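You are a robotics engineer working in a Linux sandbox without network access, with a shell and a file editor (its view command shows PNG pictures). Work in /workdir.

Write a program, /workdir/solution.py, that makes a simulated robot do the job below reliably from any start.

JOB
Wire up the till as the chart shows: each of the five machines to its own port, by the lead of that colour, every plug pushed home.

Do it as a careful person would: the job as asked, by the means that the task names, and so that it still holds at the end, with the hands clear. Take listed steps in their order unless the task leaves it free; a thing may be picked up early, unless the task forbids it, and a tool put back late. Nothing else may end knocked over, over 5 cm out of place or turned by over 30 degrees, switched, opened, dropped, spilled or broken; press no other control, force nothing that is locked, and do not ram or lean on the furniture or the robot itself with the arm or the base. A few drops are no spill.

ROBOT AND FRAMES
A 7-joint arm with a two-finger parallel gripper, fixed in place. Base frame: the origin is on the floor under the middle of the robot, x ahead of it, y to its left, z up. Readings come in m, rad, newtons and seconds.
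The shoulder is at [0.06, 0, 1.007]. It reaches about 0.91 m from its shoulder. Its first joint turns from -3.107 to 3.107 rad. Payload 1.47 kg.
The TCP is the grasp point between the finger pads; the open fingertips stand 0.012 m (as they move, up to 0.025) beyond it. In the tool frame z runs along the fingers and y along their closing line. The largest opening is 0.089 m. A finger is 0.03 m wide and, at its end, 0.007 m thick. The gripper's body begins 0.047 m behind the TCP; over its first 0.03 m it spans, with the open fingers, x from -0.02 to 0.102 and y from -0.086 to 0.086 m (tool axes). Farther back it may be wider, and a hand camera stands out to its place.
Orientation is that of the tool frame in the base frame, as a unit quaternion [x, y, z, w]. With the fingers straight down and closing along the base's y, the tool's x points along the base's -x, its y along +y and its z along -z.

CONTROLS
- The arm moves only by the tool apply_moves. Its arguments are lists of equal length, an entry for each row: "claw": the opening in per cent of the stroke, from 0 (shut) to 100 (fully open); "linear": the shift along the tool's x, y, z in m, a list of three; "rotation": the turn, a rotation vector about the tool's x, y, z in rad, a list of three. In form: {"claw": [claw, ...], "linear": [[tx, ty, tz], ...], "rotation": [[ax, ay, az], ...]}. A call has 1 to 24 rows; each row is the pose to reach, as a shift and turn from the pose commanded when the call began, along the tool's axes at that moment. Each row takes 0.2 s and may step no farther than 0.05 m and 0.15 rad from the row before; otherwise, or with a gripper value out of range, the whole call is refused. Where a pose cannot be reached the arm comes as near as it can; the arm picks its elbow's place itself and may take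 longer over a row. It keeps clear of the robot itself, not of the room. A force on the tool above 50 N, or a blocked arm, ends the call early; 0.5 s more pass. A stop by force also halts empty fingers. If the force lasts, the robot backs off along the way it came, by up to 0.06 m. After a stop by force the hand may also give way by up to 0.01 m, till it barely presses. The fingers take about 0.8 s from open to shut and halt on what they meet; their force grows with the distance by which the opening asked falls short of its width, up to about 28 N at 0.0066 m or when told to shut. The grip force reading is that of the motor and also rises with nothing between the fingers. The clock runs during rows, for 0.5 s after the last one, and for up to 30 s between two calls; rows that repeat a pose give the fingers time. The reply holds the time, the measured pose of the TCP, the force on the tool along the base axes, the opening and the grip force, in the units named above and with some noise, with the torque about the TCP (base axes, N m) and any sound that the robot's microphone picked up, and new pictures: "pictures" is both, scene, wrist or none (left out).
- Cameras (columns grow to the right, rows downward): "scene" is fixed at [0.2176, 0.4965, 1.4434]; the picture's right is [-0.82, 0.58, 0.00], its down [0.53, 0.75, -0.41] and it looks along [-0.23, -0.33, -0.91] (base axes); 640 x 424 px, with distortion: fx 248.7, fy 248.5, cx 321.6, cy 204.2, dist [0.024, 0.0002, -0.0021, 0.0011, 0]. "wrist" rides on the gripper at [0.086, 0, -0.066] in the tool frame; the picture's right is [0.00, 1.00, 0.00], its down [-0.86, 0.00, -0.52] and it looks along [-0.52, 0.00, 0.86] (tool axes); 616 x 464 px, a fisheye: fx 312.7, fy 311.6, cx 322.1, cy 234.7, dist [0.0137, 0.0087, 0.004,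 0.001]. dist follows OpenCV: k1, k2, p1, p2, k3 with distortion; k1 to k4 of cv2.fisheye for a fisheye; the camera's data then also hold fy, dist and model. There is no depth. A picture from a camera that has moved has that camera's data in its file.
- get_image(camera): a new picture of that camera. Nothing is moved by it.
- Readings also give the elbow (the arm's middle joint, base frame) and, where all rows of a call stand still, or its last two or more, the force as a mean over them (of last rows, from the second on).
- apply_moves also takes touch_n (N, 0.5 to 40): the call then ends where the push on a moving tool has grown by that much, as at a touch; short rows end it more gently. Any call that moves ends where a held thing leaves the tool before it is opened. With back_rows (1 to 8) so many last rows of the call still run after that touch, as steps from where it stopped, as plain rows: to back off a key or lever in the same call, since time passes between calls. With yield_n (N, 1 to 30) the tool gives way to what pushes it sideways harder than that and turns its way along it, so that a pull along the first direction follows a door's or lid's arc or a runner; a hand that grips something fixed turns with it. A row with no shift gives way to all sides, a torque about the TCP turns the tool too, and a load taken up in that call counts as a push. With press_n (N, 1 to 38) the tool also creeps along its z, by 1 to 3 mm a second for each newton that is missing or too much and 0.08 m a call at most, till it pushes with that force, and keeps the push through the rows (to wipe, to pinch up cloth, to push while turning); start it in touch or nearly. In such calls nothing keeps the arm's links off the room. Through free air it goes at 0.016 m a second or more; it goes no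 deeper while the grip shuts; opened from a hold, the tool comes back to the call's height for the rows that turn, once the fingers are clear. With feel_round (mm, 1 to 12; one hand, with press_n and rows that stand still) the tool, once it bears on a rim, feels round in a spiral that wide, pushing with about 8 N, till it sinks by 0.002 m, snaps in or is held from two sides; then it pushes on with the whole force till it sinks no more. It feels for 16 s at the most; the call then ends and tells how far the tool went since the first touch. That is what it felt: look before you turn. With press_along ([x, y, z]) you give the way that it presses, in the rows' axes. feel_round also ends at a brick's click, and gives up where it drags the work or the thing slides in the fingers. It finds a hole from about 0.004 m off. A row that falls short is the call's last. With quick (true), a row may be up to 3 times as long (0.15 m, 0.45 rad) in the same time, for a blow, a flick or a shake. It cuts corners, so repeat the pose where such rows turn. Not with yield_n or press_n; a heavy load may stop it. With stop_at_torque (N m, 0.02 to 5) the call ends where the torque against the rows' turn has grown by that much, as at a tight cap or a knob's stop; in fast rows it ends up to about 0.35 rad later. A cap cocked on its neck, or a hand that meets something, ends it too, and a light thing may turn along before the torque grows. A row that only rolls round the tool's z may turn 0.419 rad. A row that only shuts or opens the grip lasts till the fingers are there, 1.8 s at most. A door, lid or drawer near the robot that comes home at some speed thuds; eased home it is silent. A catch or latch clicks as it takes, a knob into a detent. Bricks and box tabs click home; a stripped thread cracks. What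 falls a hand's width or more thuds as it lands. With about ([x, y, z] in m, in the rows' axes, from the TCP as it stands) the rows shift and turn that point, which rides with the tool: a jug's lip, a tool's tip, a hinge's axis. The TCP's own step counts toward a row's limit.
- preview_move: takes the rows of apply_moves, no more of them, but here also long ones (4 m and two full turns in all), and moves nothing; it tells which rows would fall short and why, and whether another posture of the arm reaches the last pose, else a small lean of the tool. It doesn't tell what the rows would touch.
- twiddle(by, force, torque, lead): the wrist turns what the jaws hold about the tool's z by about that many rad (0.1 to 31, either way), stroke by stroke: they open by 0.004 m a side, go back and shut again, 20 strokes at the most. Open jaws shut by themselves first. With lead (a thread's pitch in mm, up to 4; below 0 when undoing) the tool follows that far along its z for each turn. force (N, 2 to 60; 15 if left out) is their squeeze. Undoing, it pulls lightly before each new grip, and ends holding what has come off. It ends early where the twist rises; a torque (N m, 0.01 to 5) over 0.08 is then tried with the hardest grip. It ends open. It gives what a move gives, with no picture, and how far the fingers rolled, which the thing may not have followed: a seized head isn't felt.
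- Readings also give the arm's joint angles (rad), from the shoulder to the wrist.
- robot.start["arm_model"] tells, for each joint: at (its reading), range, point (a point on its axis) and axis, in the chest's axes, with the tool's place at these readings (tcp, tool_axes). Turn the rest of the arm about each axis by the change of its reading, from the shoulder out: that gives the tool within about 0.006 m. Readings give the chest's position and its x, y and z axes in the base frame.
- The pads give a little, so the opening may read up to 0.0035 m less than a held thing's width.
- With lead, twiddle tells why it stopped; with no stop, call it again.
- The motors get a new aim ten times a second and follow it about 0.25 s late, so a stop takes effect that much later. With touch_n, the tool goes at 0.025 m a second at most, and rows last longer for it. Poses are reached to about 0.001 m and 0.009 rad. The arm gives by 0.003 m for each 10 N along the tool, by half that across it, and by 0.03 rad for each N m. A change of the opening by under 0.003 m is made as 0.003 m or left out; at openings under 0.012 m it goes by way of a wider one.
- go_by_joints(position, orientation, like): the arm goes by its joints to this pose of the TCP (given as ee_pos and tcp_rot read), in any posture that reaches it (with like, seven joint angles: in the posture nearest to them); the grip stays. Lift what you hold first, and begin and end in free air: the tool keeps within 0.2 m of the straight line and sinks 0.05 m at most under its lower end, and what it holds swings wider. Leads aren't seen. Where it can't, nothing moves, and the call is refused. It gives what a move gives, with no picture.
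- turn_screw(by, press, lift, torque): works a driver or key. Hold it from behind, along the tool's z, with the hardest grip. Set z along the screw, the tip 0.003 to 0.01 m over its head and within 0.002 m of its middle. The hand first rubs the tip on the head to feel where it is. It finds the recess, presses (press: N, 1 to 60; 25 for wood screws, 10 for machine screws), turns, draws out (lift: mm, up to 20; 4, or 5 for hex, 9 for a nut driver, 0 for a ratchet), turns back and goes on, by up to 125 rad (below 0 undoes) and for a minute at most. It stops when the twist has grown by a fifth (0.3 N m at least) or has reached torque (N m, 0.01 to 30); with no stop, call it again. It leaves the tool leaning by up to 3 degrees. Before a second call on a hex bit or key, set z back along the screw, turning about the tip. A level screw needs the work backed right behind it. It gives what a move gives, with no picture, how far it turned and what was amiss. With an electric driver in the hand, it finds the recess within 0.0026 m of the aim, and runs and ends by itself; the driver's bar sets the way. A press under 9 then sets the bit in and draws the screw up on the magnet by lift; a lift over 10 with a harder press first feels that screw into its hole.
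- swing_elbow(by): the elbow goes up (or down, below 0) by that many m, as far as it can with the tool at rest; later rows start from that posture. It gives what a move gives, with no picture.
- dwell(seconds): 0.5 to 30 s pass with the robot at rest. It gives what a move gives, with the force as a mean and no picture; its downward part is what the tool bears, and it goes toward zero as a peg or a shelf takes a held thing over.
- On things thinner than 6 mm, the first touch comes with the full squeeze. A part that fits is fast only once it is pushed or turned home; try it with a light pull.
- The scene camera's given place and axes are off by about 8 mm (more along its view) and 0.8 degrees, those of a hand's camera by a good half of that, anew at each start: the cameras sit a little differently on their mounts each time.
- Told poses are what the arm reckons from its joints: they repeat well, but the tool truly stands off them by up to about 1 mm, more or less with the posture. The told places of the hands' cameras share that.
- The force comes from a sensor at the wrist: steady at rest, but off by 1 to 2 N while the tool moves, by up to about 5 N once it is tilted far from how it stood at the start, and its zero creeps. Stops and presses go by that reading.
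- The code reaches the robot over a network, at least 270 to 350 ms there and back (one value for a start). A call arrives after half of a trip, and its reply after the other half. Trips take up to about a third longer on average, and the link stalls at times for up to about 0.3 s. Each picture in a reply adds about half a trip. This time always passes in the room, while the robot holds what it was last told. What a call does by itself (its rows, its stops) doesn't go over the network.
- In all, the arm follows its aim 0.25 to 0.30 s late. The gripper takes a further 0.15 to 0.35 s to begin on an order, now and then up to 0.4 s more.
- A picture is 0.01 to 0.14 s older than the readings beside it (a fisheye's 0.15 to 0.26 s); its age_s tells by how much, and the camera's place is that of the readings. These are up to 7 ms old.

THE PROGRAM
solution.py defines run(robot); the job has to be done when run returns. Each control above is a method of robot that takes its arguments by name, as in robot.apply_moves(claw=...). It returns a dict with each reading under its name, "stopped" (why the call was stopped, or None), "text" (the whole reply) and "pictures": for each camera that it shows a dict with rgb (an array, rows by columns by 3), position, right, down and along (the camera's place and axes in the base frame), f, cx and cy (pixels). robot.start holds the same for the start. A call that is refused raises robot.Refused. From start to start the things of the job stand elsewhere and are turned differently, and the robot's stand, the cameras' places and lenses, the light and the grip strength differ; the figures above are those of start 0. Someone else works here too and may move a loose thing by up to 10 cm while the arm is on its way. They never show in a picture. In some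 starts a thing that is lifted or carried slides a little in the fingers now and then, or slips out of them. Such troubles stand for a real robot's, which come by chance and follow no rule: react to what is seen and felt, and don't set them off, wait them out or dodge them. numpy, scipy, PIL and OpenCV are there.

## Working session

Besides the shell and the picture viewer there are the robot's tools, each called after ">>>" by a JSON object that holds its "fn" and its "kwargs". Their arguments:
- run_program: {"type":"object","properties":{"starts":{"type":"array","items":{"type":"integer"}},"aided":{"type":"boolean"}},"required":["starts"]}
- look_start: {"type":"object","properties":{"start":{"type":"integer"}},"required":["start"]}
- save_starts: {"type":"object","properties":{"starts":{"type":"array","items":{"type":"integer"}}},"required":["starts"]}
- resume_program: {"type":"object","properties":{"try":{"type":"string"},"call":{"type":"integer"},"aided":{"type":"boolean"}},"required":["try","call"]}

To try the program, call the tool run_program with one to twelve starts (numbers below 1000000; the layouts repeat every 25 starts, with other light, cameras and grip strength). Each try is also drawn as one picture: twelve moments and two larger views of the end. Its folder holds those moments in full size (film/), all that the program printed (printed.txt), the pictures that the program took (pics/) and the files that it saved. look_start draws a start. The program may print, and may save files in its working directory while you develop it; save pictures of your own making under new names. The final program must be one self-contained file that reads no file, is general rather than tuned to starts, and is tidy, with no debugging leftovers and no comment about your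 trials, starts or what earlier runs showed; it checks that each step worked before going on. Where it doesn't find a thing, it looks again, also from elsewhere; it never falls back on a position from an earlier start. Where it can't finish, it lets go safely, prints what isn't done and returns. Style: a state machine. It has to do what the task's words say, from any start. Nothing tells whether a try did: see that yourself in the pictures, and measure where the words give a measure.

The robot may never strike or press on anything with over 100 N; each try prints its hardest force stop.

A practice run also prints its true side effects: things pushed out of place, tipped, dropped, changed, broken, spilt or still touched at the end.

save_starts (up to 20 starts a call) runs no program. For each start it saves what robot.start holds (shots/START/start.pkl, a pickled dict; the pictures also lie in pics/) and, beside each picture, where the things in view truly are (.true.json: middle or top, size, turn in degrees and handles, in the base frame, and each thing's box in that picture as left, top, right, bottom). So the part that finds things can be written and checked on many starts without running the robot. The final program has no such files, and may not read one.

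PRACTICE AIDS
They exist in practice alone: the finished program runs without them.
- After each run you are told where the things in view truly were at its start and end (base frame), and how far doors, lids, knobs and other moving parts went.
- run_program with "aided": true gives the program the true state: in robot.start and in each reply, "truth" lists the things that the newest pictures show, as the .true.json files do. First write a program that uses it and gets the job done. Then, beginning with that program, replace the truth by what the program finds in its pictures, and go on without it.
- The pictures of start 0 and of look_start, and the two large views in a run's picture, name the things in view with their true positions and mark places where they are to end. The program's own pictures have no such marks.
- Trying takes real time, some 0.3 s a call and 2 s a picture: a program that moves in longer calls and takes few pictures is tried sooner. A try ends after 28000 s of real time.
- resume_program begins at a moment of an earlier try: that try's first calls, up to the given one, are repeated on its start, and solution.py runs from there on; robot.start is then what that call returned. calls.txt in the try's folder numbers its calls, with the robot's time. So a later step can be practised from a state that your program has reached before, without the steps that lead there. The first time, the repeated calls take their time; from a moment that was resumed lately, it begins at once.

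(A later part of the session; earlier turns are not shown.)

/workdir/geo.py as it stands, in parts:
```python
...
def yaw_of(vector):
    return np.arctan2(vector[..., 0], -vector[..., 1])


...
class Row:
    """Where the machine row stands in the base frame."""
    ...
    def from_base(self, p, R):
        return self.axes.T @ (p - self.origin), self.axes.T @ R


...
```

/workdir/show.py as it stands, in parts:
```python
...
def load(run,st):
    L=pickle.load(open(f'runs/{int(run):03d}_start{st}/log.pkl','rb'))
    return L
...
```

```bash
cd /workdir && cat arm.py dev.py lim.py; cat pr.sh cl.sh verdict.py mk.sh
```

```text
# ---------------------------------------------------------------- the arm

class Arm:
    """The robot, moved and read in the row's frame."""

    def __init__(self, robot):
        self.robot, self.reply = robot, robot.start
        self.row, self.mount = BASE, np.zeros(6)
        self.shoulder = np.array(robot.start["arm_model"]["point"][0]) + robot.start["chest position"]
        self.claw = 100.0

    def bearing(self, place):
        """The yaw in which a place lies from the shoulder."""
        return yaw_of(place - self.row.from_base(self.shoulder, np.eye(3))[0])

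    def unwound(self, yaw, place):
        """The same yaw, counted so that the wrist's last joint stays within its range at that place."""
        return self.bearing(place) + wrap(yaw - self.bearing(place))

    @property
    def tool(self):
        return self.row.from_base(np.array(self.reply["ee_pos"]), Rotation.from_quat(self.reply["tcp_rot"]).as_matrix())

    @property
    def pose(self):
        p, R = self.tool
        yaw, roll, lean = Rotation.from_matrix(R @ FINGERS_DOWN.T).as_euler("ZYX")
        return np.r_[p, self.unwound(yaw, p), -lean, -roll]

    def jump(self, pose):
        """Goes to a pose by the joints, into the posture with the elbow up."""
        p, R = self.row.to_base(pose[:3], tool_axes(*pose[3:]))
        bearing = self.bearing(pose[:3])
        like = [wrap(self.row.yaw + bearing), 0.3, 0.0, 2.0, 0.0, 0.9, bearing - pose[3]]
        self.reply = self.robot.go_by_joints(position=p.tolist(), orientation=Rotation.from_matrix(R).as_quat().tolist(), like=like)

    def send(self, poses, **options):
        """Makes one call, with a row for each pose."""
        p, R = self.tool
        self.reply = self.robot.apply_moves(
            claw=[self.claw] * len(poses), linear=[(R.T @ (pose[:3] - p)).round(6).tolist() for pose in poses],
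            rotation=[rotvec(R.T @ tool_axes(*pose[3:])).round(6).tolist() for pose in poses], **options)

    def move(self, *poses, step=0.035, rest=1, **options):
        """Goes through the poses and tells whether it got to the last one."""
        path, last = [], self.pose
        for pose in poses:
            change = pose - last
            rows = int(max(np.linalg.norm(change[:3]) / step, np.linalg.norm(change[3:]) / 0.12)) + 1
            path += [last + change * k / rows for k in range(1, rows + 1)]
            last = pose
        path += [last] * rest
        retries = 3
        while path:
            part, path = (path[:20], path[20:]) if len(path) > 24 else (path, [])
            self.send(part, **options)
            if retries and "robot's body" in (self.reply["stopped"] or self.reply["text"]):
                retries -= 1
                self.raise_elbow()
                path = part[np.linalg.norm((part - self.pose) * [1, 1, 1, 0.3, 0.3, 0.3], axis=1).argmin():] + path
            elif self.reply["stopped"] or "out of reach" in self.reply["text"]:
                return False
        return True

    def raise_elbow(self):
        """Turning the hand swings the elbow sideways. This takes it up again where it nears the post behind the shoulder."""
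        if self.reply["elbow"][0] < self.shoulder[0] - 0.02:
            self.reply = self.robot.swing_elbow(by=0.1)

    def aim_fingers(self, opening):
        """Sets the opening that the fingers take during the next move."""
        self.claw = 100 * opening / STROKE

    def set_fingers(self, opening):
        self.aim_fingers(opening)
        self.send([self.pose] * 4)

    def push(self, newtons, goal):
        """Pushes towards the machines while the hand strains towards a pose, and tells whether something snapped."""
        rows = [self.pose + (goal - self.pose) * min(k / 3, 1) for k in range(1, 9)]
        self.send(rows, press_n=newtons, press_along=(self.tool[1].T @ -OUT).tolist())
        return "snap" in self.reply["text"]

    def look(self):
        self.reply = {**self.reply, **self.robot.get_image(camera="wrist")}
        return View(self.reply, self.row, self.mount)



# ======== development hooks ========
import pickle,time,traceback,sys
LOG=[]; ARM=[]; OUTF=open('log.txt','w'); SUMMARY=[]
def say(*a): print(*a,file=OUTF,flush=True)
def _swivel(r):
    q=r['joint angles']; return 'q3 %.2f q4 %.2f q7 %.2f'%(q[2],q[3],q[6])
class Spy:
    def __init__(s,robot): s.r=robot; s.n=0; s.start=robot.start; s.Refused=robot.Refused; s.last=robot.start
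    def __getattr__(s,name):
        def call(**kw):
            f=sys._getframe(1); tags=[]
            while f and len(tags)<3:
                if f.f_code.co_name not in ('move','send','run','run0','look','call','wrapped'): tags.append(f.f_code.co_name)
                f=f.f_back
                if f and f.f_code.co_name in('run0','run'): break
            try: o=getattr(s.r,name)(**kw)
            except Exception as e: say('REFUSED',name,e); SUMMARY.append('REFUSED'); raise
            s.n+=1; s.last=m={**s.last,**o} if name=='get_image' else o
            arm=ARM[0]; old=arm.reply; arm.reply=m
            opts=' '.join(f'{k}={v}' for k,v in kw.items() if k in('touch_n','press_n','feel_round'))
            if o.get('pictures'):
                LOG.append(dict(m,call=s.n,tag='/'.join(tags),row=np.r_[arm.row.origin,arm.row.yaw],mount=arm.mount,pictures={k:dict(v,rgb=cv2.imencode('.png',v['rgb'])[1]) for k,v in o['pictures'].items()})); say('#%d pic%d %s'%(s.n,len(LOG)-1,'/'.join(tags)))
                if 'truth' in m and JOB[0].scene: say('   TRUE',' '.join('%s(%d,%d,%d,%d%s)'%(c[:3],*(p*1000).round(),np.degrees(y),'' if abs(t['tilt']-90)<4 else ' t%d'%t['tilt']) for c,p,y,t in true_plugs(m,arm.row) if p[1]>0.0175 or p[2]<0.03))
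            if name!='get_image':
                po=arm.pose
                say('#%d %s t%.0f'%(s.n,'/'.join(tags),m['time_s']),(po[:3]*1000).round(1).tolist(),po[3:].round(2).tolist(),'F',arm.force.round(1).tolist(),'w%.1f'%(m['grip_width']*1000),_swivel(m),opts,('STOP '+o['stopped'].replace('the force on the tool changed by as much as was asked','touch').split('; the commanded')[0][:90]) if o.get('stopped') else '',('rel %s'%((po-JOB[0].pose_in_port(0))[:3]*1000).round(1).tolist()) if {'push','find_socket','push_home'}&set(tags) else '')
                for l in o['text'].split('\n'):
                    if l.split(':')[0] not in ('time_s','ee_pos','tcp_rot','force','mean force','moment','grip_width','grasp_force','joint angles','elbow','chest position','chest axes',"joints allow a turn about the tool's z of",'truth','stopped') and not l.startswith(('stopped in row','taken')): say('      ',l[:200])
            arm.reply=old
            return o
        return call
Arm.force=property(lambda self:self.row.axes.T @ self.reply.get("mean force", self.reply["force"]))
JOB=[]; INJECT=False; RNG=np.random.default_rng()
_init=Job.__init__
def _init2(self,robot): _init(self,robot); ARM[:]=[self.arm]; JOB[:]=[self]
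Job.__init__=_init2
def _fmt(p): return '%s(%d,%d,%d|%.2f%s)'%(p.colour[:3],*(p.place[:2]*1000).round(),np.degrees(p.yaw),p.score,' h%.0f t%.0f'%(p.place[2]*1000,90+np.degrees(p.pitch)) if p.place[2]>0.0061 else '')
def _wrap(name):
    fn=getattr(Job,name)
    def wrapped(self):
        if name=='choose':
            say('   SEEN',' '.join(_fmt(p) for c in LEADS for p in self.scene.loose[c]),'GAPS',' '.join('%s/%s:%.1f'%(p.machine[:4],p.colour[:3],g*1000) for p,g in self.scene.gaps.items()),'row',self.arm.row.origin.round(4),self.arm.mount.round(4) if not self.filled else '')
            if len(self.scene.views)>2 and len(self.scene.gaps)==10:
                T={port:t['tilt']-90 for e in LOG[-5:] for c,p,y,t in true_plugs(e,self.arm.row) for port in PORTS if abs(p[0]-port.s)<0.01 and c==port.colour}
                say('   PITCH',' '.join('%3.0f/%-3s'%(np.degrees(self.scene.pitch(p)),T.get(p,'')) for p in PORTS))
        elif name!='survey':
            say('=====',name,(self.port.machine,self.port.colour) if self.port else '',_fmt(self.plug) if self.plug else '')
            if name=='inspect' and (not SUMMARY or getattr(self,'_lp',None)!=self.port): SUMMARY.append('| %s/%s'%(self.port.machine[:4],self.port.colour[:3])); self._lp=self.port
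            if name=='find_socket' and 'truth' in self.arm.reply:
                r=self.robot.get_image(camera='wrist'); T=[t for t in true_plugs(r,self.arm.row) if t[0]==self.port.colour and abs(t[1][0]-self.port.s)<0.02 and t[1][2]>0.025]; p,R=self.arm.tool
                for t in T: say('   INHAND err',((t[1]-p-R@self.held)*1000).round(1).tolist(),'tilt',t[3]['tilt'],'yaw %.0f'%np.degrees(t[2]))
            if name not in('inspect','carry','find_socket','push_home','let_go','find_row','fit_row','feel_table'): SUMMARY.append(name)
        if INJECT and name=='pick' and self.steps.count('pick')==0:
            self._inj=RNG.choice(5,p=[.2,.22,.33,.125,.125]); self.plug=self.plug._replace(pitch=self.plug.pitch+[0,.13,-.13,0,0][self._inj])
        elif name=='pick': self._inj=0
        if INJECT and name=='carry': self.held=self.held+self.arm.tool[1].T@UP*[0,0,0,.002,-.002][self._inj]
        return fn(self)
    setattr(Job,name,wrapped)
for _n in 'find_row fit_row feel_table survey choose look_closer check inspect put_off draw_out rake tug nudge pick carry find_socket push_home regrip let_go lay_down recover finish'.split():
    if hasattr(Job,_n): _wrap(_n)
def true_plugs(reply,row):
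    out=[]
    for t in reply.get('truth',[]):
        if t['name'].endswith(' plug'):
            out.append((t['name'][:-5],row.from_base(np.array(t['centre']),np.eye(3))[0],wrap(np.radians(t['yaw']+90)-row.yaw),t))
    return out
run0=run
def run(robot):
    spy=Spy(robot)
    try: run0(spy)
    except Exception: traceback.print_exc(file=sys.stdout); traceback.print_exc(file=OUTF)
    finally:
        pickle.dump(dict(log=LOG,mount=ARM[0].mount,row=np.r_[ARM[0].row.origin,ARM[0].row.yaw]),open('log.pkl','wb'))
        print(' '.join(SUMMARY),'t=%d'%spy.last['time_s']); OUTF.flush()

_choose=Job.choose
def _limited(self): return self.finish if self.robot.n>LIMIT else _choose(self)
Job.choose=_limited
#!/bin/bash
cat /workdir/runs/$(printf %03d $1)_start$2/log.txt
#!/bin/bash
# compact log: cl.sh RUN START
./pr.sh $1 $2 | grep -v 'look_over_table' | awk '/^   TRUE/{if($0==last)next; last=$0} {print}' | sed -E 's/ row \[.*//; s/ q3 [-0-9.]+ q4 [-0-9.]+ q7 [-0-9.]+//; s/stopped in row/r/; s/it sank and bears again, or is held from two sides/sank/; s/, /,/g; s/-0\.0([],])/0\1/g' | grep -v -e 'the tool went' -e 'stops so far'
"""Usage: python verdict.py RUN : per-start list of notable log events"""
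import glob,sys,re
for d in sorted(glob.glob('runs/%03d_*'%int(sys.argv[1]))):
    t=open(d+'/log.txt').read()
    gaps=[l for l in t.split('\n') if 'GAPS' in l][-1].split('GAPS')[1].split('row')[0]
    g=[float(x.split(':')[1]) for x in gaps.split()]
    print(d[5:],'n',len(g),'maxgap',max(g),{k:t.count(k) for k in ("robot's body",'left the tool','pop','thud','REFUSED','Traceback','draw_out (','regrip (') if k in t},'checks',len(re.findall(r'push/push/check',t)))
#!/bin/bash
cd /workdir; if [ "$1" = final ]; then cat geo.py see.py arm.py job.py > solution.py; else cat geo.py see.py arm.py job.py dev.py > solution.py; fi
python -m py_compile solution.py && wc -l solution.py
```

```bash
cd /workdir && ls runs/038_start377372 | head -20; cat runs/038_start377372/log.txt | cut -c1-220 | head -150
```

```text
calls.txt
film
film.png
log.pkl
log.txt
pics
printed.txt
solution.py
===== find_row  
#1 jump/find_row t2 [-0.6, 220.2, 299.9] [-3.68, -0.1, 0.0] F [-0.0, 0.1, 0.0] w88.8 q3 -0.69 q4 2.03 q7 -3.06   
#2 pic0 find_row
===== fit_row  
#3 fit_row t6 [-165.1, 184.5, 273.3] [-2.41, -0.13, -0.0] F [0.1, 0.1, 0.2] w88.8 q3 -0.65 q4 1.95 q7 -3.06   
       out of reach, approached as far as the arm can: row 9 (row 9: joint 7 at its end (1 is at the shoulder); short by 0.005 m and 0.07 rad)
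#4 pic1 fit_row
#5 fit_row t9 [-165.6, 184.6, 272.2] [-2.41, -0.13, -0.0] F [0.1, 0.1, 0.1] w88.8 q3 -0.65 q4 1.95 q7 -3.06   
       out of reach, approached as far as the arm can: row 1 (row 1: joint 7 at its end (1 is at the shoulder); short by 0.004 m and 0.122 rad)
#6 pic2 fit_row
#7 fit_row t10 [-164.0, 184.9, 271.6] [-2.4, -0.13, -0.0] F [0.1, 0.1, 0.3] w88.8 q3 -0.62 q4 1.95 q7 -3.06   
       out of reach, approached as far as the arm can: row 1 (row 1: joint 7 at its end (1 is at the shoulder); short by 0.016 m and 0.105 rad)
#8 pic3 fit_row
#9 fit_row t12 [-155.3, 182.8, 264.3] [-2.39, -0.13, -0.01] F [0.2, -0.1, 0.1] w88.8 q3 -0.57 q4 1.96 q7 -3.06   
       out of reach, approached as far as the arm can: row 1 (row 1: joint 1, 7 at its end (1 is at the shoulder); short by 0.022 m and 0.035 rad)
#10 pic4 fit_row
#11 fit_row t13 [-155.2, 182.2, 263.2] [-2.39, -0.13, -0.01] F [-0.1, -0.1, 0.5] w88.8 q3 -0.61 q4 1.96 q7 -3.06   
       out of reach, approached as far as the arm can: row 1 (row 1: joint 7 at its end (1 is at the shoulder); short by 0.019 m and 0.105 rad)
#12 pic5 fit_row
#13 look_over_table/fit_row t33 [-151.2, 186.9, 262.9] [-2.38, -0.13, -0.01] F [0.1, -0.1, 0.4] w88.8 q3 -0.61 q4 1.96 q7 -3.06   
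       out of reach, approached as far as the arm can: row 1 (row 1: joint 7 at its end (1 is at the shoulder); short by 0.003 m and 0.122 rad)
#14 pic6 look_over_table/fit_row
#15 jump/look_over_table/fit_row t38 [190.6, 143.0, 230.1] [0.0, 0.18, 0.0] F [0.1, 0.6, 0.2] w88.8 q3 0.01 q4 1.78 q7 0.63   
#16 pic7 look_over_table/fit_row
===== feel_table  
#17 feel_table t44 [-35.3, 127.0, 44.5] [-0.0, -0.0, 0.0] F [0.3, 0.0, -0.1] w0.0 q3 -0.08 q4 2.06 q7 0.09   
#18 feel_table t48 [-33.6, 126.2, 23.8] [-0.0, -0.0, 0.0] F [-0.1, 0.2, 0.4] w0.0 q3 -0.08 q4 2.06 q7 0.09 touch_n=2 STOP stopped in row 13: touch 
#19 feel_table t49 [-33.9, 126.4, 124.9] [-0.0, -0.0, -0.0] F [0.2, 0.1, 0.0] w0.0 q3 -0.08 q4 2.00 q7 0.12   
#20 look_over_table/survey t52 [-189.4, 142.6, 229.9] [-0.0, 0.18, 0.0] F [0.1, 0.2, 0.2] w88.8 q3 -0.20 q4 2.11 q7 -0.21   
#21 pic8 look_over_table/survey
   TRUE red(-129,192,7,-99) red(283,185,7,104) blu(-139,37,7,-91) blu(206,26,7,88) yel(133,201,7,87) yel(-225,225,7,-93) gre(183,119,7,100) gre(-215,51,7,-79) bla(211,191,7,92) bla(-245,165,7,-88)
#22 jump/look_over_table/survey t55 [189.3, 142.2, 229.5] [0.0, 0.18, 0.0] F [-0.0, 0.1, 0.3] w88.8 q3 0.04 q4 1.78 q7 0.63   
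#23 pic9 look_over_table/survey
   TRUE red(-129,192,7,-99) red(283,185,7,104) blu(-139,37,7,-91) blu(206,26,7,88) yel(133,201,7,87) yel(-225,225,7,-93) gre(183,119,7,100) gre(-215,51,7,-79) bla(211,191,7,92) bla(-245,165,7,-88)
   SEEN red(-126,190,-99|0.95) red(287,183,105|0.93) blu(207,24,86|0.90) blu(-133,34,-89|0.88) yel(-223,223,-93|0.94) yel(136,199,86|0.83) gre(-213,48,-80|0.95) gre(187,117,99|0.95) bla(215,189,93|0.91) bla(-242,163,-89|
===== inspect ('printer', 'blue') blu(207,24,86|0.90)
#24 inspect t62 [194.1, 100.9, 130.5] [1.51, 0.38, -0.0] F [0.4, 0.1, 0.6] w88.8 q3 0.37 q4 1.78 q7 -1.27   
#25 pic10 inspect
   TRUE red(-129,192,7,-99) red(283,185,7,104) blu(-139,37,7,-91) blu(206,26,7,88) yel(133,201,7,87) yel(-225,225,7,-93) gre(183,119,7,100) gre(-215,51,7,-79) bla(211,191,7,92) bla(-245,165,7,-88)
#26 inspect t64 [200.5, 209.4, 130.3] [1.51, 0.38, 0.01] F [0.5, -0.1, 0.6] w88.8 q3 0.47 q4 2.18 q7 -1.30   
#27 pic11 inspect
   TRUE red(-129,192,7,-99) red(283,185,7,104) blu(-139,37,7,-91) blu(206,26,7,88) yel(133,201,7,87) yel(-225,225,7,-93) gre(183,119,7,100) gre(-215,51,7,-79) bla(211,191,7,92) bla(-245,165,7,-88)
===== rake ('printer', 'blue') blu(206,29,84|0.88)
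#28 rake t69 [167.2, 44.5, 51.7] [1.57, -0.0, -0.55] F [0.1, 0.6, 1.0] w0.0 q3 -0.18 q4 1.87 q7 -0.41   
#29 rake t71 [167.2, 29.3, 26.9] [1.57, -0.0, -0.55] F [0.1, 0.6, 0.9] w0.0 q3 -0.18 q4 1.80 q7 -0.40 touch_n=3  
#30 rake t75 [166.9, 90.9, 27.2] [1.57, -0.0, -0.55] F [0.2, 0.5, 0.9] w0.0 q3 -0.36 q4 2.01 q7 -0.20 touch_n=4  
#31 rake t77 [166.7, 90.5, 147.7] [1.57, -0.0, -0.55] F [0.1, 0.7, 0.8] w0.0 q3 -0.12 q4 2.05 q7 -0.50   
#32 look_over_table/survey t81 [189.7, 142.9, 229.6] [-0.0, 0.18, 0.01] F [0.1, 0.2, 0.1] w88.8 q3 -0.10 q4 1.79 q7 0.60   
#33 pic12 look_over_table/survey
   TRUE red(-129,192,7,-99) red(283,185,7,104) blu(-137,37,7,-87) blu(203,92,7,97) yel(133,201,7,87) yel(-225,225,7,-93) gre(183,119,7,100) gre(-215,51,7,-79) bla(211,191,7,92) bla(-245,165,7,-88)
#34 jump/look_over_table/survey t84 [-189.9, 142.7, 229.0] [0.0, 0.18, 0.0] F [-0.0, 0.3, 0.2] w88.8 q3 -0.34 q4 2.10 q7 -0.21   
#35 pic13 look_over_table/survey
   TRUE red(-129,192,7,-99) red(283,185,7,104) blu(-137,37,7,-87) blu(203,92,7,97) yel(133,201,7,87) yel(-225,225,7,-93) gre(183,119,7,100) gre(-215,51,7,-79) bla(211,191,7,92) bla(-245,165,7,-88)
   SEEN red(-126,190,-99|0.95) red(287,183,105|0.94) blu(204,89,96|0.90) blu(-131,34,-88|0.87) yel(-223,223,-96|0.93) yel(136,198,84|0.83) gre(-213,48,-80|0.95) gre(187,117,99|0.94) bla(-242,163,-89|0.93) bla(215,189,93|
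===== inspect ('printer', 'blue') blu(204,89,96|0.90)
#36 inspect t91 [190.9, 99.0, 130.5] [1.68, 0.38, -0.01] F [0.4, -0.2, 0.4] w88.8 q3 0.08 q4 1.70 q7 -1.56   
#37 pic14 inspect
   TRUE red(-129,192,7,-99) red(283,185,7,104) blu(-137,37,7,-87) blu(203,92,7,97) yel(133,201,7,87) yel(-225,225,7,-93) gre(183,119,7,100) gre(-215,51,7,-79) bla(211,191,7,92) bla(-245,165,7,-88)
#38 inspect t94 [176.0, 209.0, 130.3] [1.7, 0.38, 0.01] F [0.4, 0.0, 0.5] w88.8 q3 0.14 q4 2.15 q7 -1.60   
#39 pic15 inspect
   TRUE red(-129,192,7,-99) red(283,185,7,104) blu(-137,37,7,-87) blu(203,92,7,97) yel(133,201,7,87) yel(-225,225,7,-93) gre(183,119,7,100) gre(-215,51,7,-79) bla(211,191,7,92) bla(-245,165,7,-88)
===== tug ('printer', 'blue') blu(203,96,96|0.86)
#40 tug t97 [165.2, 90.6, 50.3] [1.74, 0.0, -0.0] F [-0.0, 0.1, -0.2] w12.7 q3 -0.01 q4 1.62 q7 -1.29   
#41 tug t100 [164.2, 90.7, 26.1] [1.74, 0.0, -0.0] F [-0.1, 0.1, 0.1] w13.2 q3 -0.01 q4 1.62 q7 -1.29 touch_n=3  
#42 set_fingers/tug t102 [164.3, 90.6, 26.3] [1.74, 0.0, -0.0] F [-0.0, 0.2, 0.0] w6.5 q3 -0.01 q4 1.62 q7 -1.29   
#43 tug t108 [190.5, 81.5, 49.9] [1.74, 0.0, -0.0] F [-0.2, 0.1, -0.5] w6.5 q3 -0.01 q4 1.51 q7 -1.26 touch_n=4  
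#44 tug t110 [190.3, 81.8, 28.1] [1.74, 0.0, -0.0] F [-0.0, 0.1, -0.2] w6.5 q3 -0.01 q4 1.51 q7 -1.26 touch_n=3  
#45 set_fingers/tug t112 [190.3, 81.8, 28.1] [1.74, 0.0, -0.0] F [-0.0, 0.1, -0.0] w12.7 q3 -0.01 q4 1.51 q7 -1.26   
#46 tug t114 [190.9, 81.8, 128.3] [1.74, -0.0, -0.0] F [-0.2, 0.2, -0.1] w12.7 q3 -0.03 q4 1.45 q7 -1.26   
#47 look_over_table/survey t118 [189.7, 142.8, 229.3] [-0.0, 0.18, 0.0] F [0.1, 0.4, 0.1] w88.8 q3 -0.26 q4 1.78 q7 0.57   
#48 pic16 look_over_table/survey
   TRUE red(-129,192,7,-99) red(283,185,7,104) blu(-114,40,7,-81) blu(227,88,7,101) yel(133,201,7,87) yel(-225,225,7,-93) gre(183,119,7,100) gre(-215,51,7,-79) bla(211,191,7,92) bla(-245,165,7,-88)
#49 jump/look_over_table/survey t121 [-190.5, 143.0, 229.8] [-0.0, 0.18, 0.01] F [0.1, 0.4, 0.0] w88.8 q3 -0.19 q4 2.11 q7 -0.21   
#50 pic17 look_over_table/survey
   TRUE red(-129,192,7,-99) red(283,185,7,104) blu(-114,40,7,-81) blu(227,88,7,101) yel(133,201,7,87) yel(-225,225,7,-93) gre(183,119,7,100) gre(-215,51,7,-79) bla(211,191,7,92) bla(-245,165,7,-88)
   SEEN red(-126,190,-99|0.95) red(286,183,105|0.94) blu(229,85,99|0.91) blu(-108,37,-80|0.85) yel(-223,223,-93|0.94) yel(136,199,86|0.83) gre(187,117,99|0.96) gre(-213,48,-80|0.95) bla(215,189,93|0.91) bla(-242,163,-89|
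===== inspect ('printer', 'blue') blu(229,85,99|0.91)
#51 inspect t127 [215.5, 100.4, 128.1] [1.74, 0.38, -0.0] F [0.1, 0.0, 0.4] w88.8 q3 0.24 q4 1.64 q7 -1.50   
#52 pic18 inspect
   TRUE red(-129,192,7,-99) red(283,185,7,104) blu(-114,40,7,-81) blu(227,88,7,101) yel(133,201,7,87) yel(-225,225,7,-93) gre(183,119,7,100) gre(-215,51,7,-79) bla(211,191,7,92) bla(-245,165,7,-88)
#53 inspect t130 [197.5, 208.3, 129.7] [1.74, 0.38, 0.0] F [0.3, 0.0, 0.5] w88.8 q3 0.32 q4 2.10 q7 -1.55   
#54 pic19 inspect
   TRUE red(-129,192,7,-99) red(283,185,7,104) blu(-114,40,7,-81) blu(227,88,7,101) yel(133,201,7,87) yel(-225,225,7,-93) gre(183,119,7,100) gre(-215,51,7,-79) bla(211,191,7,92) bla(-245,165,7,-88)
===== pick ('printer', 'blue') blu(227,92,99|0.88)
#55 pick t133 [213.6, 89.7, 54.8] [1.74, 0.38, 0.0] F [0.4, 0.0, 0.4] w26.0 q3 0.24 q4 1.61 q7 -1.55   
#56 pick t136 [214.8, 90.0, 30.4] [1.74, 0.38, -0.01] F [0.4, -0.1, 0.7] w26.0 q3 0.24 q4 1.62 q7 -1.57 touch_n=3  
#57 set_fingers/pick t138 [214.7, 90.0, 30.7] [1.74, 0.38, -0.01] F [0.4, -0.1, 0.9] w16.1 q3 0.24 q4 1.62 q7 -1.57   
===== carry ('printer', 'blue') blu(227,92,99|0.88)
#58 carry t153 [279.2, 146.5, 88.2] [0.69, 0.38, 0.0] F [0.3, 0.3, 0.8] w16.1 q3 -0.17 q4 1.96 q7 -0.22 touch_n=6  
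#59 carry t159 [190.4, 48.8, 89.9] [0.0, 0.38, 0.0] F [0.3, 0.6, 0.2] w16.1 q3 -0.54 q4 1.76 q7 0.37 touch_n=6  
#60 carry t162 [189.9, 47.8, 63.6] [0.0, 0.38, 0.0] F [0.1, 0.3, 0.5] w16.1 q3 -0.50 q4 1.76 q7 0.36 touch_n=5  
===== find_socket ('printer', 'blue') blu(227,92,99|0.88)
#61 pic20 
   TRUE red(-130,191,7,-99) red(283,185,7,104) blu(18,55,7,-23) blu(190,34,40,0) yel(133,201,7,87) yel(-225,225,7,-93) gre(183,119,7,100) gre(-215,51,7,-79) bla(211,191,7,92) bla(-245,165,7,-88)
   INHAND err [0.1, -1.4, 0.6] tilt 93 yaw 0
#62 find_socket t163 [190.2, 45.6, 63.3] [-0.01, 0.38, 0.0] F [0.1, 0.5, 0.5] w16.1 q3 -0.51 q4 1.75 q7 0.38 touch_n=12  rel [0.2, 18.0, 0.7]
#63 find_socket t165 [189.7, 40.1, 63.6] [-0.01, 0.38, 0.0] F [-0.1, 1.0, 0.4] w16.1 q3 -0.50 q4 1.72 q7 0.37 touch_n=3 STOP stopped in row 5: touch rel [-0.3, 12.6, 1.0]
#64 push/push/find_socket t168 [191.4, 40.1, 61.9] [-0.0, 0.37, -0.0] F [-1.2, 8.9, 2.4] w16.1 q3 -0.50 q4 1.71 q7 0.37 press_n=10  rel [1.4, 12.5, -0.7]
#65 find_socket t170 [190.2, 47.8, 63.2] [-0.01, 0.38, -0.0] F [-0.1, 0.1, 0.4] w16.1 q3 -0.50 q4 1.75 q7 0.38 touch_n=12  rel [0.2, 20.2, 0.6]
#66 find_socket t171 [189.8, 46.2, 61.2] [0.0, 0.38, 0.0] F [-0.1, 0.4, 0.3] w16.1 q3 -0.50 q4 1.75 q7 0.37 touch_n=12  rel [-0.2, 18.6, -1.4]
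#67 find_socket t173 [189.9, 40.1, 61.6] [0.0, 0.38, 0.0] F [-0.4, 1.1, 0.7] w16.1 q3 -0.49 q4 1.72 q7 0.36 touch_n=3 STOP stopped in row 5: touch rel [-0.1, 12.5, -1.0]
#68 push/push/find_socket t175 [190.9, 39.9, 60.5] [0.0, 0.37, -0.0] F [-1.3, 9.1, 2.7] w16.1 q3 -0.49 q4 1.71 q7 0.36 press_n=10  rel [0.9, 12.4, -2.1]
#69 find_socket t177 [189.9, 47.8, 61.5] [0.0, 0.38, -0.0] F [-0.1, 0.3, 0.5] w16.1 q3 -0.50 q4 1.75 q7 0.37 touch_n=12  rel [-0.1, 20.2, -1.1]
#70 find_socket t178 [190.4, 45.3, 66.0] [0.0, 0.38, -0.0] F [0.1, 0.4, 0.6] w16.1 q3 -0.50 q4 1.74 q7 0.37 touch_n=12  rel [0.4, 17.7, 3.4]
#71 find_socket t180 [190.2, 40.5, 65.4] [0.0, 0.39, 0.0] F [-0.0, 1.0, 0.6] w16.1 q3 -0.49 q4 1.73 q7 0.37 touch_n=3 STOP stopped in row 5: touch rel [0.2, 13.0, 2.8]
#72 push/push/find_socket t182 [191.0, 40.1, 64.3] [0.0, 0.37, 0.0] F [-0.8, 8.9, 2.5] w16.1 q3 -0.48 q4 1.71 q7 0.36 press_n=10  rel [1.0, 12.5, 1.7]
#73 find_socket t184 [189.6, 47.1, 66.1] [0.0, 0.38, 0.0] F [-0.1, 0.4, 0.4] w16.1 q3 -0.49 q4 1.76 q7 0.37 touch_n=12  rel [-0.4, 19.6, 3.5]
#74 find_socket t186 [192.8, 44.9, 63.3] [0.0, 0.38, -0.01] F [-0.1, 0.2, 0.4] w16.1 q3 -0.50 q4 1.74 q7 0.39 touch_n=12  rel [2.8, 17.4, 0.7]
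#75 find_socket t187 [192.9, 40.2, 63.3] [-0.01, 0.38, -0.0] F [-0.2, 0.9, 0.6] w16.1 q3 -0.49 q4 1.71 q7 0.39 touch_n=3 STOP stopped in row 5: touch rel [2.9, 12.6, 0.7]
#76 push/push/find_socket t190 [193.9, 39.9, 62.3] [-0.01, 0.37, -0.0] F [-1.7, 9.9, 2.8] w16.1 q3 -0.49 q4 1.69 q7 0.39 press_n=10  rel [3.9, 12.3, -0.3]
#77 find_socket t192 [192.5, 47.1, 63.2] [-0.01, 0.38, -0.0] F [-0.0, 0.1, 0.3] w16.1 q3 -0.49 q4 1.74 q7 0.39 touch_n=12  rel [2.5, 19.5, 0.6]
#78 find_socket t193 [188.3, 45.4, 64.2] [0.0, 0.38, -0.0] F [0.3, 0.4, 0.3] w16.1 q3 -0.49 q4 1.75 q7 0.38 touch_n=12  rel [-1.7, 17.9, 1.6]
#79 find_socket t195 [188.1, 40.4, 63.3] [0.0, 0.38, 0.0] F [-0.4, 1.1, 0.6] w16.1 q3 -0.48 q4 1.73 q7 0.37 touch_n=3 STOP stopped in row 5: touch rel [-1.9, 12.8, 0.7]
#80 push/push/find_socket t197 [189.0, 39.8, 62.2] [0.01, 0.37, -0.0] F [-0.6, 9.2, 1.7] w16.1 q3 -0.47 q4 1.71 q7 0.37 press_n=10  rel [-1.0, 12.3, -0.4]
#81 find_socket t199 [187.5, 46.9, 63.3] [0.0, 0.38, -0.0] F [0.1, 0.2, 0.4] w16.1 q3 -0.48 q4 1.76 q7 0.38 touch_n=12  rel [-2.5, 19.3, 0.7]
#82 find_socket t201 [190.2, 45.2, 59.0] [0.0, 0.38, -0.0] F [-0.1, 0.4, 0.5] w16.1 q3 -0.48 q4 1.74 q7 0.38 touch_n=12  rel [0.2, 17.7, -3.6]
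#83 find_socket t202 [190.0, 40.3, 58.1] [0.0, 0.38, 0.0] F [-0.1, 0.8, 0.5] w16.1 q3 -0.47 q4 1.72 q7 0.38 touch_n=3 STOP stopped in row 5: touch rel [0.0, 12.8, -4.5]
#84 push/push/find_socket t205 [191.1, 40.0, 57.2] [0.0, 0.37, -0.01] F [-1.7, 9.6, 2.7] w16.1 q3 -0.47 q4 1.71 q7 0.39 press_n=10  rel [1.1, 12.4, -5.4]
#85 find_socket t207 [190.4, 47.9, 58.5] [0.0, 0.38, -0.0] F [-0.1, 0.1, 0.6] w16.1 q3 -0.48 q4 1.76 q7 0.39 touch_n=12  rel [0.4, 20.3, -4.1]
#86 find_socket t208 [189.4, 45.0, 68.6] [-0.01, 0.38, 0.0] F [-0.0, 0.4, 0.4] w16.1 q3 -0.49 q4 1.74 q7 0.40 touch_n=12  rel [-0.6, 17.4, 6.0]
#87 find_socket t210 [189.9, 40.3, 68.2] [0.0, 0.38, 0.0] F [-0.3, 1.0, 0.3] w16.1 q3 -0.48 q4 1.72 q7 0.38 touch_n=3 STOP stopped in row 5: touch rel [-0.1, 12.8, 5.6]
#88 push/push/find_socket t213 [190.4, 40.1, 67.8] [0.0, 0.37, 0.0] F [-1.3, 9.4, 2.5] w16.1 q3 -0.47 q4 1.71 q7 0.38 press_n=10  rel [0.4, 12.5, 5.2]
#89 find_socket t214 [189.9, 46.9, 68.0] [0.0, 0.38, 0.0] F [0.2, 0.1, 0.5] w16.1 q3 -0.48 q4 1.75 q7 0.39 touch_n=12  rel [-0.1, 19.4, 5.4]
===== draw_out ('printer', 'blue') blu(227,92,99|0.88)
===== lay_down ('printer', 'blue') blu(227,92,99|0.88)
#90 lay_down t220 [226.6, 83.8, 88.9] [1.75, 0.38, -0.0] F [0.5, -0.2, 0.6] w16.1 q3 0.31 q4 1.55 q7 -1.48 touch_n=6  
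#91 lay_down t221 [226.8, 84.6, 60.0] [1.75, 0.38, -0.0] F [0.4, -0.1, 0.6] w16.1 q3 0.31 q4 1.57 q7 -1.49   
#92 lay_down t224 [227.1, 84.0, 31.9] [1.75, 0.38, -0.0] F [0.2, -0.4, 1.1] w16.1 q3 0.31 q4 1.57 q7 -1.51 touch_n=3 STOP stopped in row 9: touch 
#93 set_fingers/lay_down t226 [227.1, 84.0, 31.9] [1.75, 0.38, -0.0] F [0.2, -0.3, 0.9] w26.0 q3 0.31 q4 1.57 q7 -1.51   
#94 lay_down t228 [227.1, 104.4, 121.8] [1.75, 0.38, -0.0] F [0.3, -0.1, 0.7] w26.0 q3 0.35 q4 1.64 q7 -1.45   
#95 look_over_table/survey t232 [189.4, 142.2, 229.8] [-0.0, 0.18, 0.0] F [-0.1, -0.0, 0.4] w88.3 q3 -0.02 q4 1.78 q7 0.62   
#96 pic21 look_over_table/survey
   TRUE red(-131,192,7,-99) red(283,185,7,104) blu(-16,45,7,-5) blu(244,85,7,80) yel(133,201,7,87) yel(-225,225,7,-93) gre(183,119,7,99) gre(-216,50,7,-79) bla(211,191,7,92) bla(-245,165,7,-88)
#97 jump/look_over_table/survey t235 [-189.1, 142.3, 229.4] [0.0, 0.18, 0.0] F [0.1, -0.1, 0.4] w88.3 q3 -0.27 q4 2.10 q7 -0.21   
#98 pic22 look_over_table/survey
   TRUE red(-131,192,7,-99) red(283,185,7,104) blu(-16,45,7,-5) blu(244,85,7,80) yel(133,201,7,87) yel(-225,225,7,-93) gre(183,119,7,99) gre(-216,50,7,-79) bla(211,191,7,92) bla(-245,165,7,-88)
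   SEEN red(-126,190,-99|0.95) red(286,183,105|0.94) blu(245,82,78|0.88) blu(-15,45,-6|0.90) yel(-222,223,-93|0.94) yel(136,199,86|0.83) gre(-213,48,-80|0.95) gre(187,117,98|0.85) bla(215,189,93|0.92) bla(-242,164,-89|0.
===== inspect ('printer', 'blue') blu(245,82,78|0.88)
#99 inspect t242 [231.3, 98.6, 129.3] [1.36, 0.38, -0.01] F [0.2, -0.1, 0.9] w88.3 q3 0.18 q4 1.75 q7 -1.12   
#100 pic23 inspect
   TRUE red(-131,192,7,-99) red(283,185,7,104) blu(-16,45,7,-5) blu(244,85,7,80) yel(133,201,7,87) yel(-225,225,7,-93) gre(183,119,7,99) gre(-216,50,7,-79) bla(211,191,7,92) bla(-245,165,7,-88)
#101 inspect t244 [253.8, 208.6, 130.4] [1.37, 0.38, 0.0] F [0.4, 0.1, 0.9] w88.3 q3 0.26 q4 2.12 q7 -1.06   
#102 pic24 inspect
   TRUE red(-131,192,7,-99) red(283,185,7,104) blu(-16,45,7,-5) blu(244,85,7,80) yel(133,201,7,87) yel(-225,225,7,-93) gre(183,119,7,99) gre(-216,50,7,-79) bla(211,191,7,92) bla(-245,165,7,-88)
===== pick ('printer', 'blue') blu(244,89,78|0.89 h9 t90)
#103 pick t248 [231.2, 91.3, 58.0] [1.37, 0.38, 0.0] F [0.4, -0.1, 0.9] w26.0 q3 0.20 q4 1.74 q7 -1.19   
#104 pick t251 [230.5, 92.5, 32.5] [1.37, 0.37, -0.0] F [0.5, -0.1, 1.1] w26.0 q3 0.20 q4 1.74 q7 -1.20 touch_n=3  
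#105 set_fingers/pick t253 [230.6, 92.3, 32.9] [1.37, 0.37, -0.0] F [0.5, -0.3, 1.2] w16.1 q3 0.20 q4 1.74 q7 -1.20   
===== carry ('printer', 'blue') blu(244,89,78|0.89 h9 t90)
#106 carry t267 [278.7, 147.5, 88.2] [0.72, 0.38, 0.0] F [0.5, 0.5, 0.9] w16.1 q3 -0.12 q4 1.97 q7 -0.24 touch_n=6  
```

```bash
cd /workdir && cat > t32.py <<'EOF'
import pickle,glob,numpy as np
exec(open('geo.py').read())
L=pickle.load(open('runs/038_start377372/log.pkl','rb'))
row=Row(*L['row']); print(L['row'],L['mount'])
for n,p in (('printer blue',[0.291,0.652,0.778]),('till yellow',[0.424,0.516,0.778])):
    print(n,(row.from_base(np.array(p),np.eye(3))[0]*1000).round(1))
# bearings of the look poses in all logged runs
LOOK=np.array([0.0,0.22,0.30]); out={}
for f in sorted(glob.glob('runs/02[4-7]_*/log.pkl')+glob.glob('runs/03[68]_*/log.pkl')):
    try: L=pickle.load(open(f,'rb'))
    except Exception as e: continue
    r=Row(*L['row']); sh=r.from_base(np.array([0.06,0,1.0]),np.eye(3))[0]
    t=open(f.replace('log.pkl','log.txt')).read()
    first=t.split('\n')[1]
    print(f[5:-8],L['row'].round(3),'shoulder',sh[:2].round(3),'bearing %.2f'%yaw_of(LOOK-sh),first.split('[')[2][:6],first.split('q3')[-1],t.count('out of reach'))
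EOF
python t32.py; grep -c "out of reach" runs/037*/calls.txt; head -5 runs/037_start377372/calls.txt | cut -c1-300
```

```text
[0.43904837 0.52218513 0.7394     0.78312353] [-1.43274381e-05 -1.96742451e-04  1.52186224e-03 -1.13014242e-03
 -1.43902784e-03  1.01781358e-03]
printer blue [196.4  13.3  38.6]
till yellow [ 6.2 15.  38.6]
024_start124 [0.436 0.456 0.739 0.784] shoulder [-0.058  0.588] bearing 0.16 2.6, -  -0.07 q4 2.24 q7 -2.37    1
024_start5007 [0.435 0.527 0.739 0.785] shoulder [-0.107  0.638] bearing 0.25 2.6, -  -0.04 q4 2.07 q7 -2.27    2
024_start5015 [0.435 0.457 0.74  0.784] shoulder [-0.058  0.588] bearing 0.16 2.6, -  -0.05 q4 2.28 q7 -2.35    1
024_start5019 [0.365 0.455 0.74  0.784] shoulder [-0.107  0.537] bearing 0.33 2.6, -  0.01 q4 2.36 q7 -2.17    2
025_start201 [0.4   0.491 0.74  0.784] shoulder [-0.108  0.588] bearing 0.28 2.6, -  0.01 q4 2.22 q7 -2.25    2
025_start204 [0.4   0.492 0.74  0.785] shoulder [-0.108  0.588] bearing 0.29 2.61,   -0.02 q4 2.23 q7 -2.23    1
025_start205 [0.364 0.527 0.74  0.785] shoulder [-0.158  0.588] bearing 0.41 2.6, -  0.01 q4 2.18 q7 -2.09    2
025_start212 [0.435 0.527 0.74  0.784] shoulder [-0.108  0.638] bearing 0.25 2.6, -  -0.03 q4 2.08 q7 -2.29    1
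025_start217 [0.435 0.526 0.74  0.785] shoulder [-0.107  0.637] bearing 0.25 2.6, -  -0.03 q4 2.10 q7 -2.28    1
025_start218 [0.47  0.492 0.74  0.786] shoulder [-0.057  0.638] bearing 0.14 2.6, -  -0.09 q4 2.13 q7 -2.39    1
025_start221 [0.47  0.421 0.74  0.784] shoulder [-0.008  0.588] bearing 0.02 2.6, -  -0.12 q4 2.28 q7 -2.48    1
025_start222 [0.435 0.526 0.739 0.785] shoulder [-0.107  0.638] bearing 0.25 2.59,   -0.02 q4 2.06 q7 -2.26    1
025_start223 [0.365 0.527 0.74  0.785] shoulder [-0.158  0.588] bearing 0.40 2.6, -  0.01 q4 2.17 q7 -2.10    2
025_start224 [0.435 0.456 0.74  0.784] shoulder [-0.058  0.588] bearing 0.16 2.6, -  -0.04 q4 2.25 q7 -2.34    1
025_start324 [0.436 0.456 0.741 0.784] shoulder [-0.058  0.588] bearing 0.16 2.6, -  -0.05 q4 2.27 q7 -2.35    1
025_start424 [0.435 0.456 0.74  0.784] shoulder [-0.058  0.588] bearing 0.16 2.6, -  -0.06 q4 2.27 q7 -2.38    1
026_start200 [0.293 0.527 0.74  0.784] shoulder [-0.208  0.537] bearing 0.58 2.6, -  -0.08 q4 2.23 q7 -1.90    2
026_start202 [0.399 0.562 0.74  0.786] shoulder [-0.158  0.637] bearing 0.36 2.6, -  0.08 q4 2.04 q7 -2.17    1
026_start203 [0.47  0.421 0.74  0.786] shoulder [-0.007  0.588] bearing 0.02 2.6, -  -0.12 q4 2.28 q7 -2.46    1
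026_start206 [0.435 0.455 0.74  0.785] shoulder [-0.057  0.587] bearing 0.15 2.6, -  -0.06 q4 2.30 q7 -2.36    1
026_start207 [0.446 0.534 0.74  0.794] shoulder [-0.099  0.651] bearing 0.23 2.6, -  -0.09 q4 2.03 q7 -2.34    0
026_start208 [0.4   0.491 0.739 0.785] shoulder [-0.107  0.587] bearing 0.28 2.6, -  0.01 q4 2.23 q7 -2.24    1
026_start209 [0.4   0.562 0.74  0.784] shoulder [-0.158  0.638] bearing 0.36 2.6, -  0.01 q4 2.05 q7 -2.16    1
026_start210 [0.329 0.491 0.74  0.785] shoulder [-0.157  0.537] bearing 0.46 2.6, -  -0.02 q4 2.30 q7 -2.03    2
026_start213 [0.329 0.492 0.74  0.786] shoulder [-0.157  0.538] bearing 0.46 2.6, -  -0.05 q4 2.30 q7 -2.05    2
026_start214 [0.505 0.457 0.74  0.786] shoulder [-0.008  0.638] bearing 0.02 2.6, -  -0.15 q4 2.14 q7 -2.49    1
026_start215 [0.434 0.455 0.739 0.786] shoulder [-0.057  0.587] bearing 0.15 2.6, -  -0.05 q4 2.26 q7 -2.36    1
026_start219 [0.364 0.456 0.74  0.785] shoulder [-0.108  0.538] bearing 0.33 2.6, -  0.01 q4 2.35 q7 -2.21    4
027_start207 [0.435 0.526 0.74  0.784] shoulder [-0.107  0.638] bearing 0.25 2.6, -  -0.09 q4 2.03 q7 -2.33    1
027_start211 [ 0.629  0.165  0.739 -0.   ] shoulder [-0.165  0.569] bearing 0.44 2.6, -  0.00 q4 2.22 q7 -2.09    0
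027_start216 [0.399 0.562 0.74  0.784] shoulder [-0.158  0.637] bearing 0.36 2.6, -  0.03 q4 2.03 q7 -2.19    2
027_start220 [ 0.63   0.165  0.74  -0.   ] shoulder [-0.165  0.57 ] bearing 0.44 2.6, -  0.00 q4 2.23 q7 -2.08    0
027_start303 [0.47  0.421 0.74  0.783] shoulder [-0.008  0.588] bearing 0.02 2.6, -  -0.12 q4 2.27 q7 -2.46    1
027_start307 [0.434 0.527 0.74  0.786] shoulder [-0.108  0.637] bearing 0.25 2.6, -  -0.04 q4 2.07 q7 -2.27    1
027_start309 [0.4   0.563 0.74  0.785] shoulder [-0.158  0.638] bearing 0.36 2.6, -  0.01 q4 2.03 q7 -2.14    1
027_start310 [0.329 0.491 0.74  0.784] shoulder [-0.158  0.537] bearing 0.46 2.6, -  0.01 q4 2.29 q7 -2.10    2
027_start311 [ 0.63   0.165  0.739 -0.001] shoulder [-0.165  0.57 ] bearing 0.44 2.6, -  0.01 q4 2.19 q7 -2.08    0
027_start315 [0.435 0.456 0.74  0.785] shoulder [-0.057  0.587] bearing 0.15 2.6, -  -0.03 q4 2.30 q7 -2.32    1
027_start320 [0.63  0.166 0.74  0.002] shoulder [-0.164  0.57 ] bearing 0.44 2.6, -  -0.01 q4 2.22 q7 -2.11    0
027_start324 [0.436 0.456 0.741 0.784] shoulder [-0.057  0.589] bearing 0.15 2.6, -  -0.05 q4 2.27 q7 -2.35    1
036_start400 [0.293 0.527 0.74  0.785] shoulder [-0.208  0.538] bearing 0.58 2.6, -  0.02 q4 2.17 q7 -1.90    2
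036_start402 [0.399 0.561 0.74  0.786] shoulder [-0.157  0.637] bearing 0.36 2.6, -  0.02 q4 2.00 q7 -2.19    1
036_start403 [0.47  0.421 0.74  0.785] shoulder [-0.008  0.587] bearing 0.02 2.6, -  -0.14 q4 2.27 q7 -2.50    1
036_start413 [0.329 0.491 0.74  0.784] shoulder [-0.158  0.537] bearing 0.46 2.6, -  -0.05 q4 2.32 q7 -2.02    2
036_start419 [0.364 0.456 0.74  0.785] shoulder [-0.107  0.538] bearing 0.33 2.6, -  0.01 q4 2.34 q7 -2.18    4
036_start421 [0.471 0.421 0.74  0.784] shoulder [-0.008  0.588] bearing 0.02 2.6, -  -0.12 q4 2.30 q7 -2.47    1
036_start428 [0.47  0.42  0.739 0.785] shoulder [-0.007  0.587] bearing 0.02 2.6, -  -0.12 q4 2.29 q7 -2.47    1
036_start543203 [0.47  0.421 0.74  0.785] shoulder [-0.007  0.588] bearing 0.02 2.6, -  -0.12 q4 2.28 q7 -2.48    1
038_start377372 [0.439 0.522 0.739 0.783] shoulder [-0.103  0.637] bearing 0.24 -3.68,  -0.69 q4 2.03 q7 -3.06    6
runs/037_start116566/calls.txt:0
runs/037_start15020/calls.txt:0
runs/037_start236882/calls.txt:0
runs/037_start29351/calls.txt:0
runs/037_start302167/calls.txt:0
runs/037_start328703/calls.txt:0
runs/037_start377372/calls.txt:0
runs/037_start405775/calls.txt:0
runs/037_start607533/calls.txt:0
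runs/037_start738849/calls.txt:0
runs/037_start751121/calls.txt:0
runs/037_start822681/calls.txt:0
1 2.3 s go_by_joints
2 2.6 s get_image
3 5.6 s apply_moves
4 5.9 s get_image
5 7.9 s apply_moves
```

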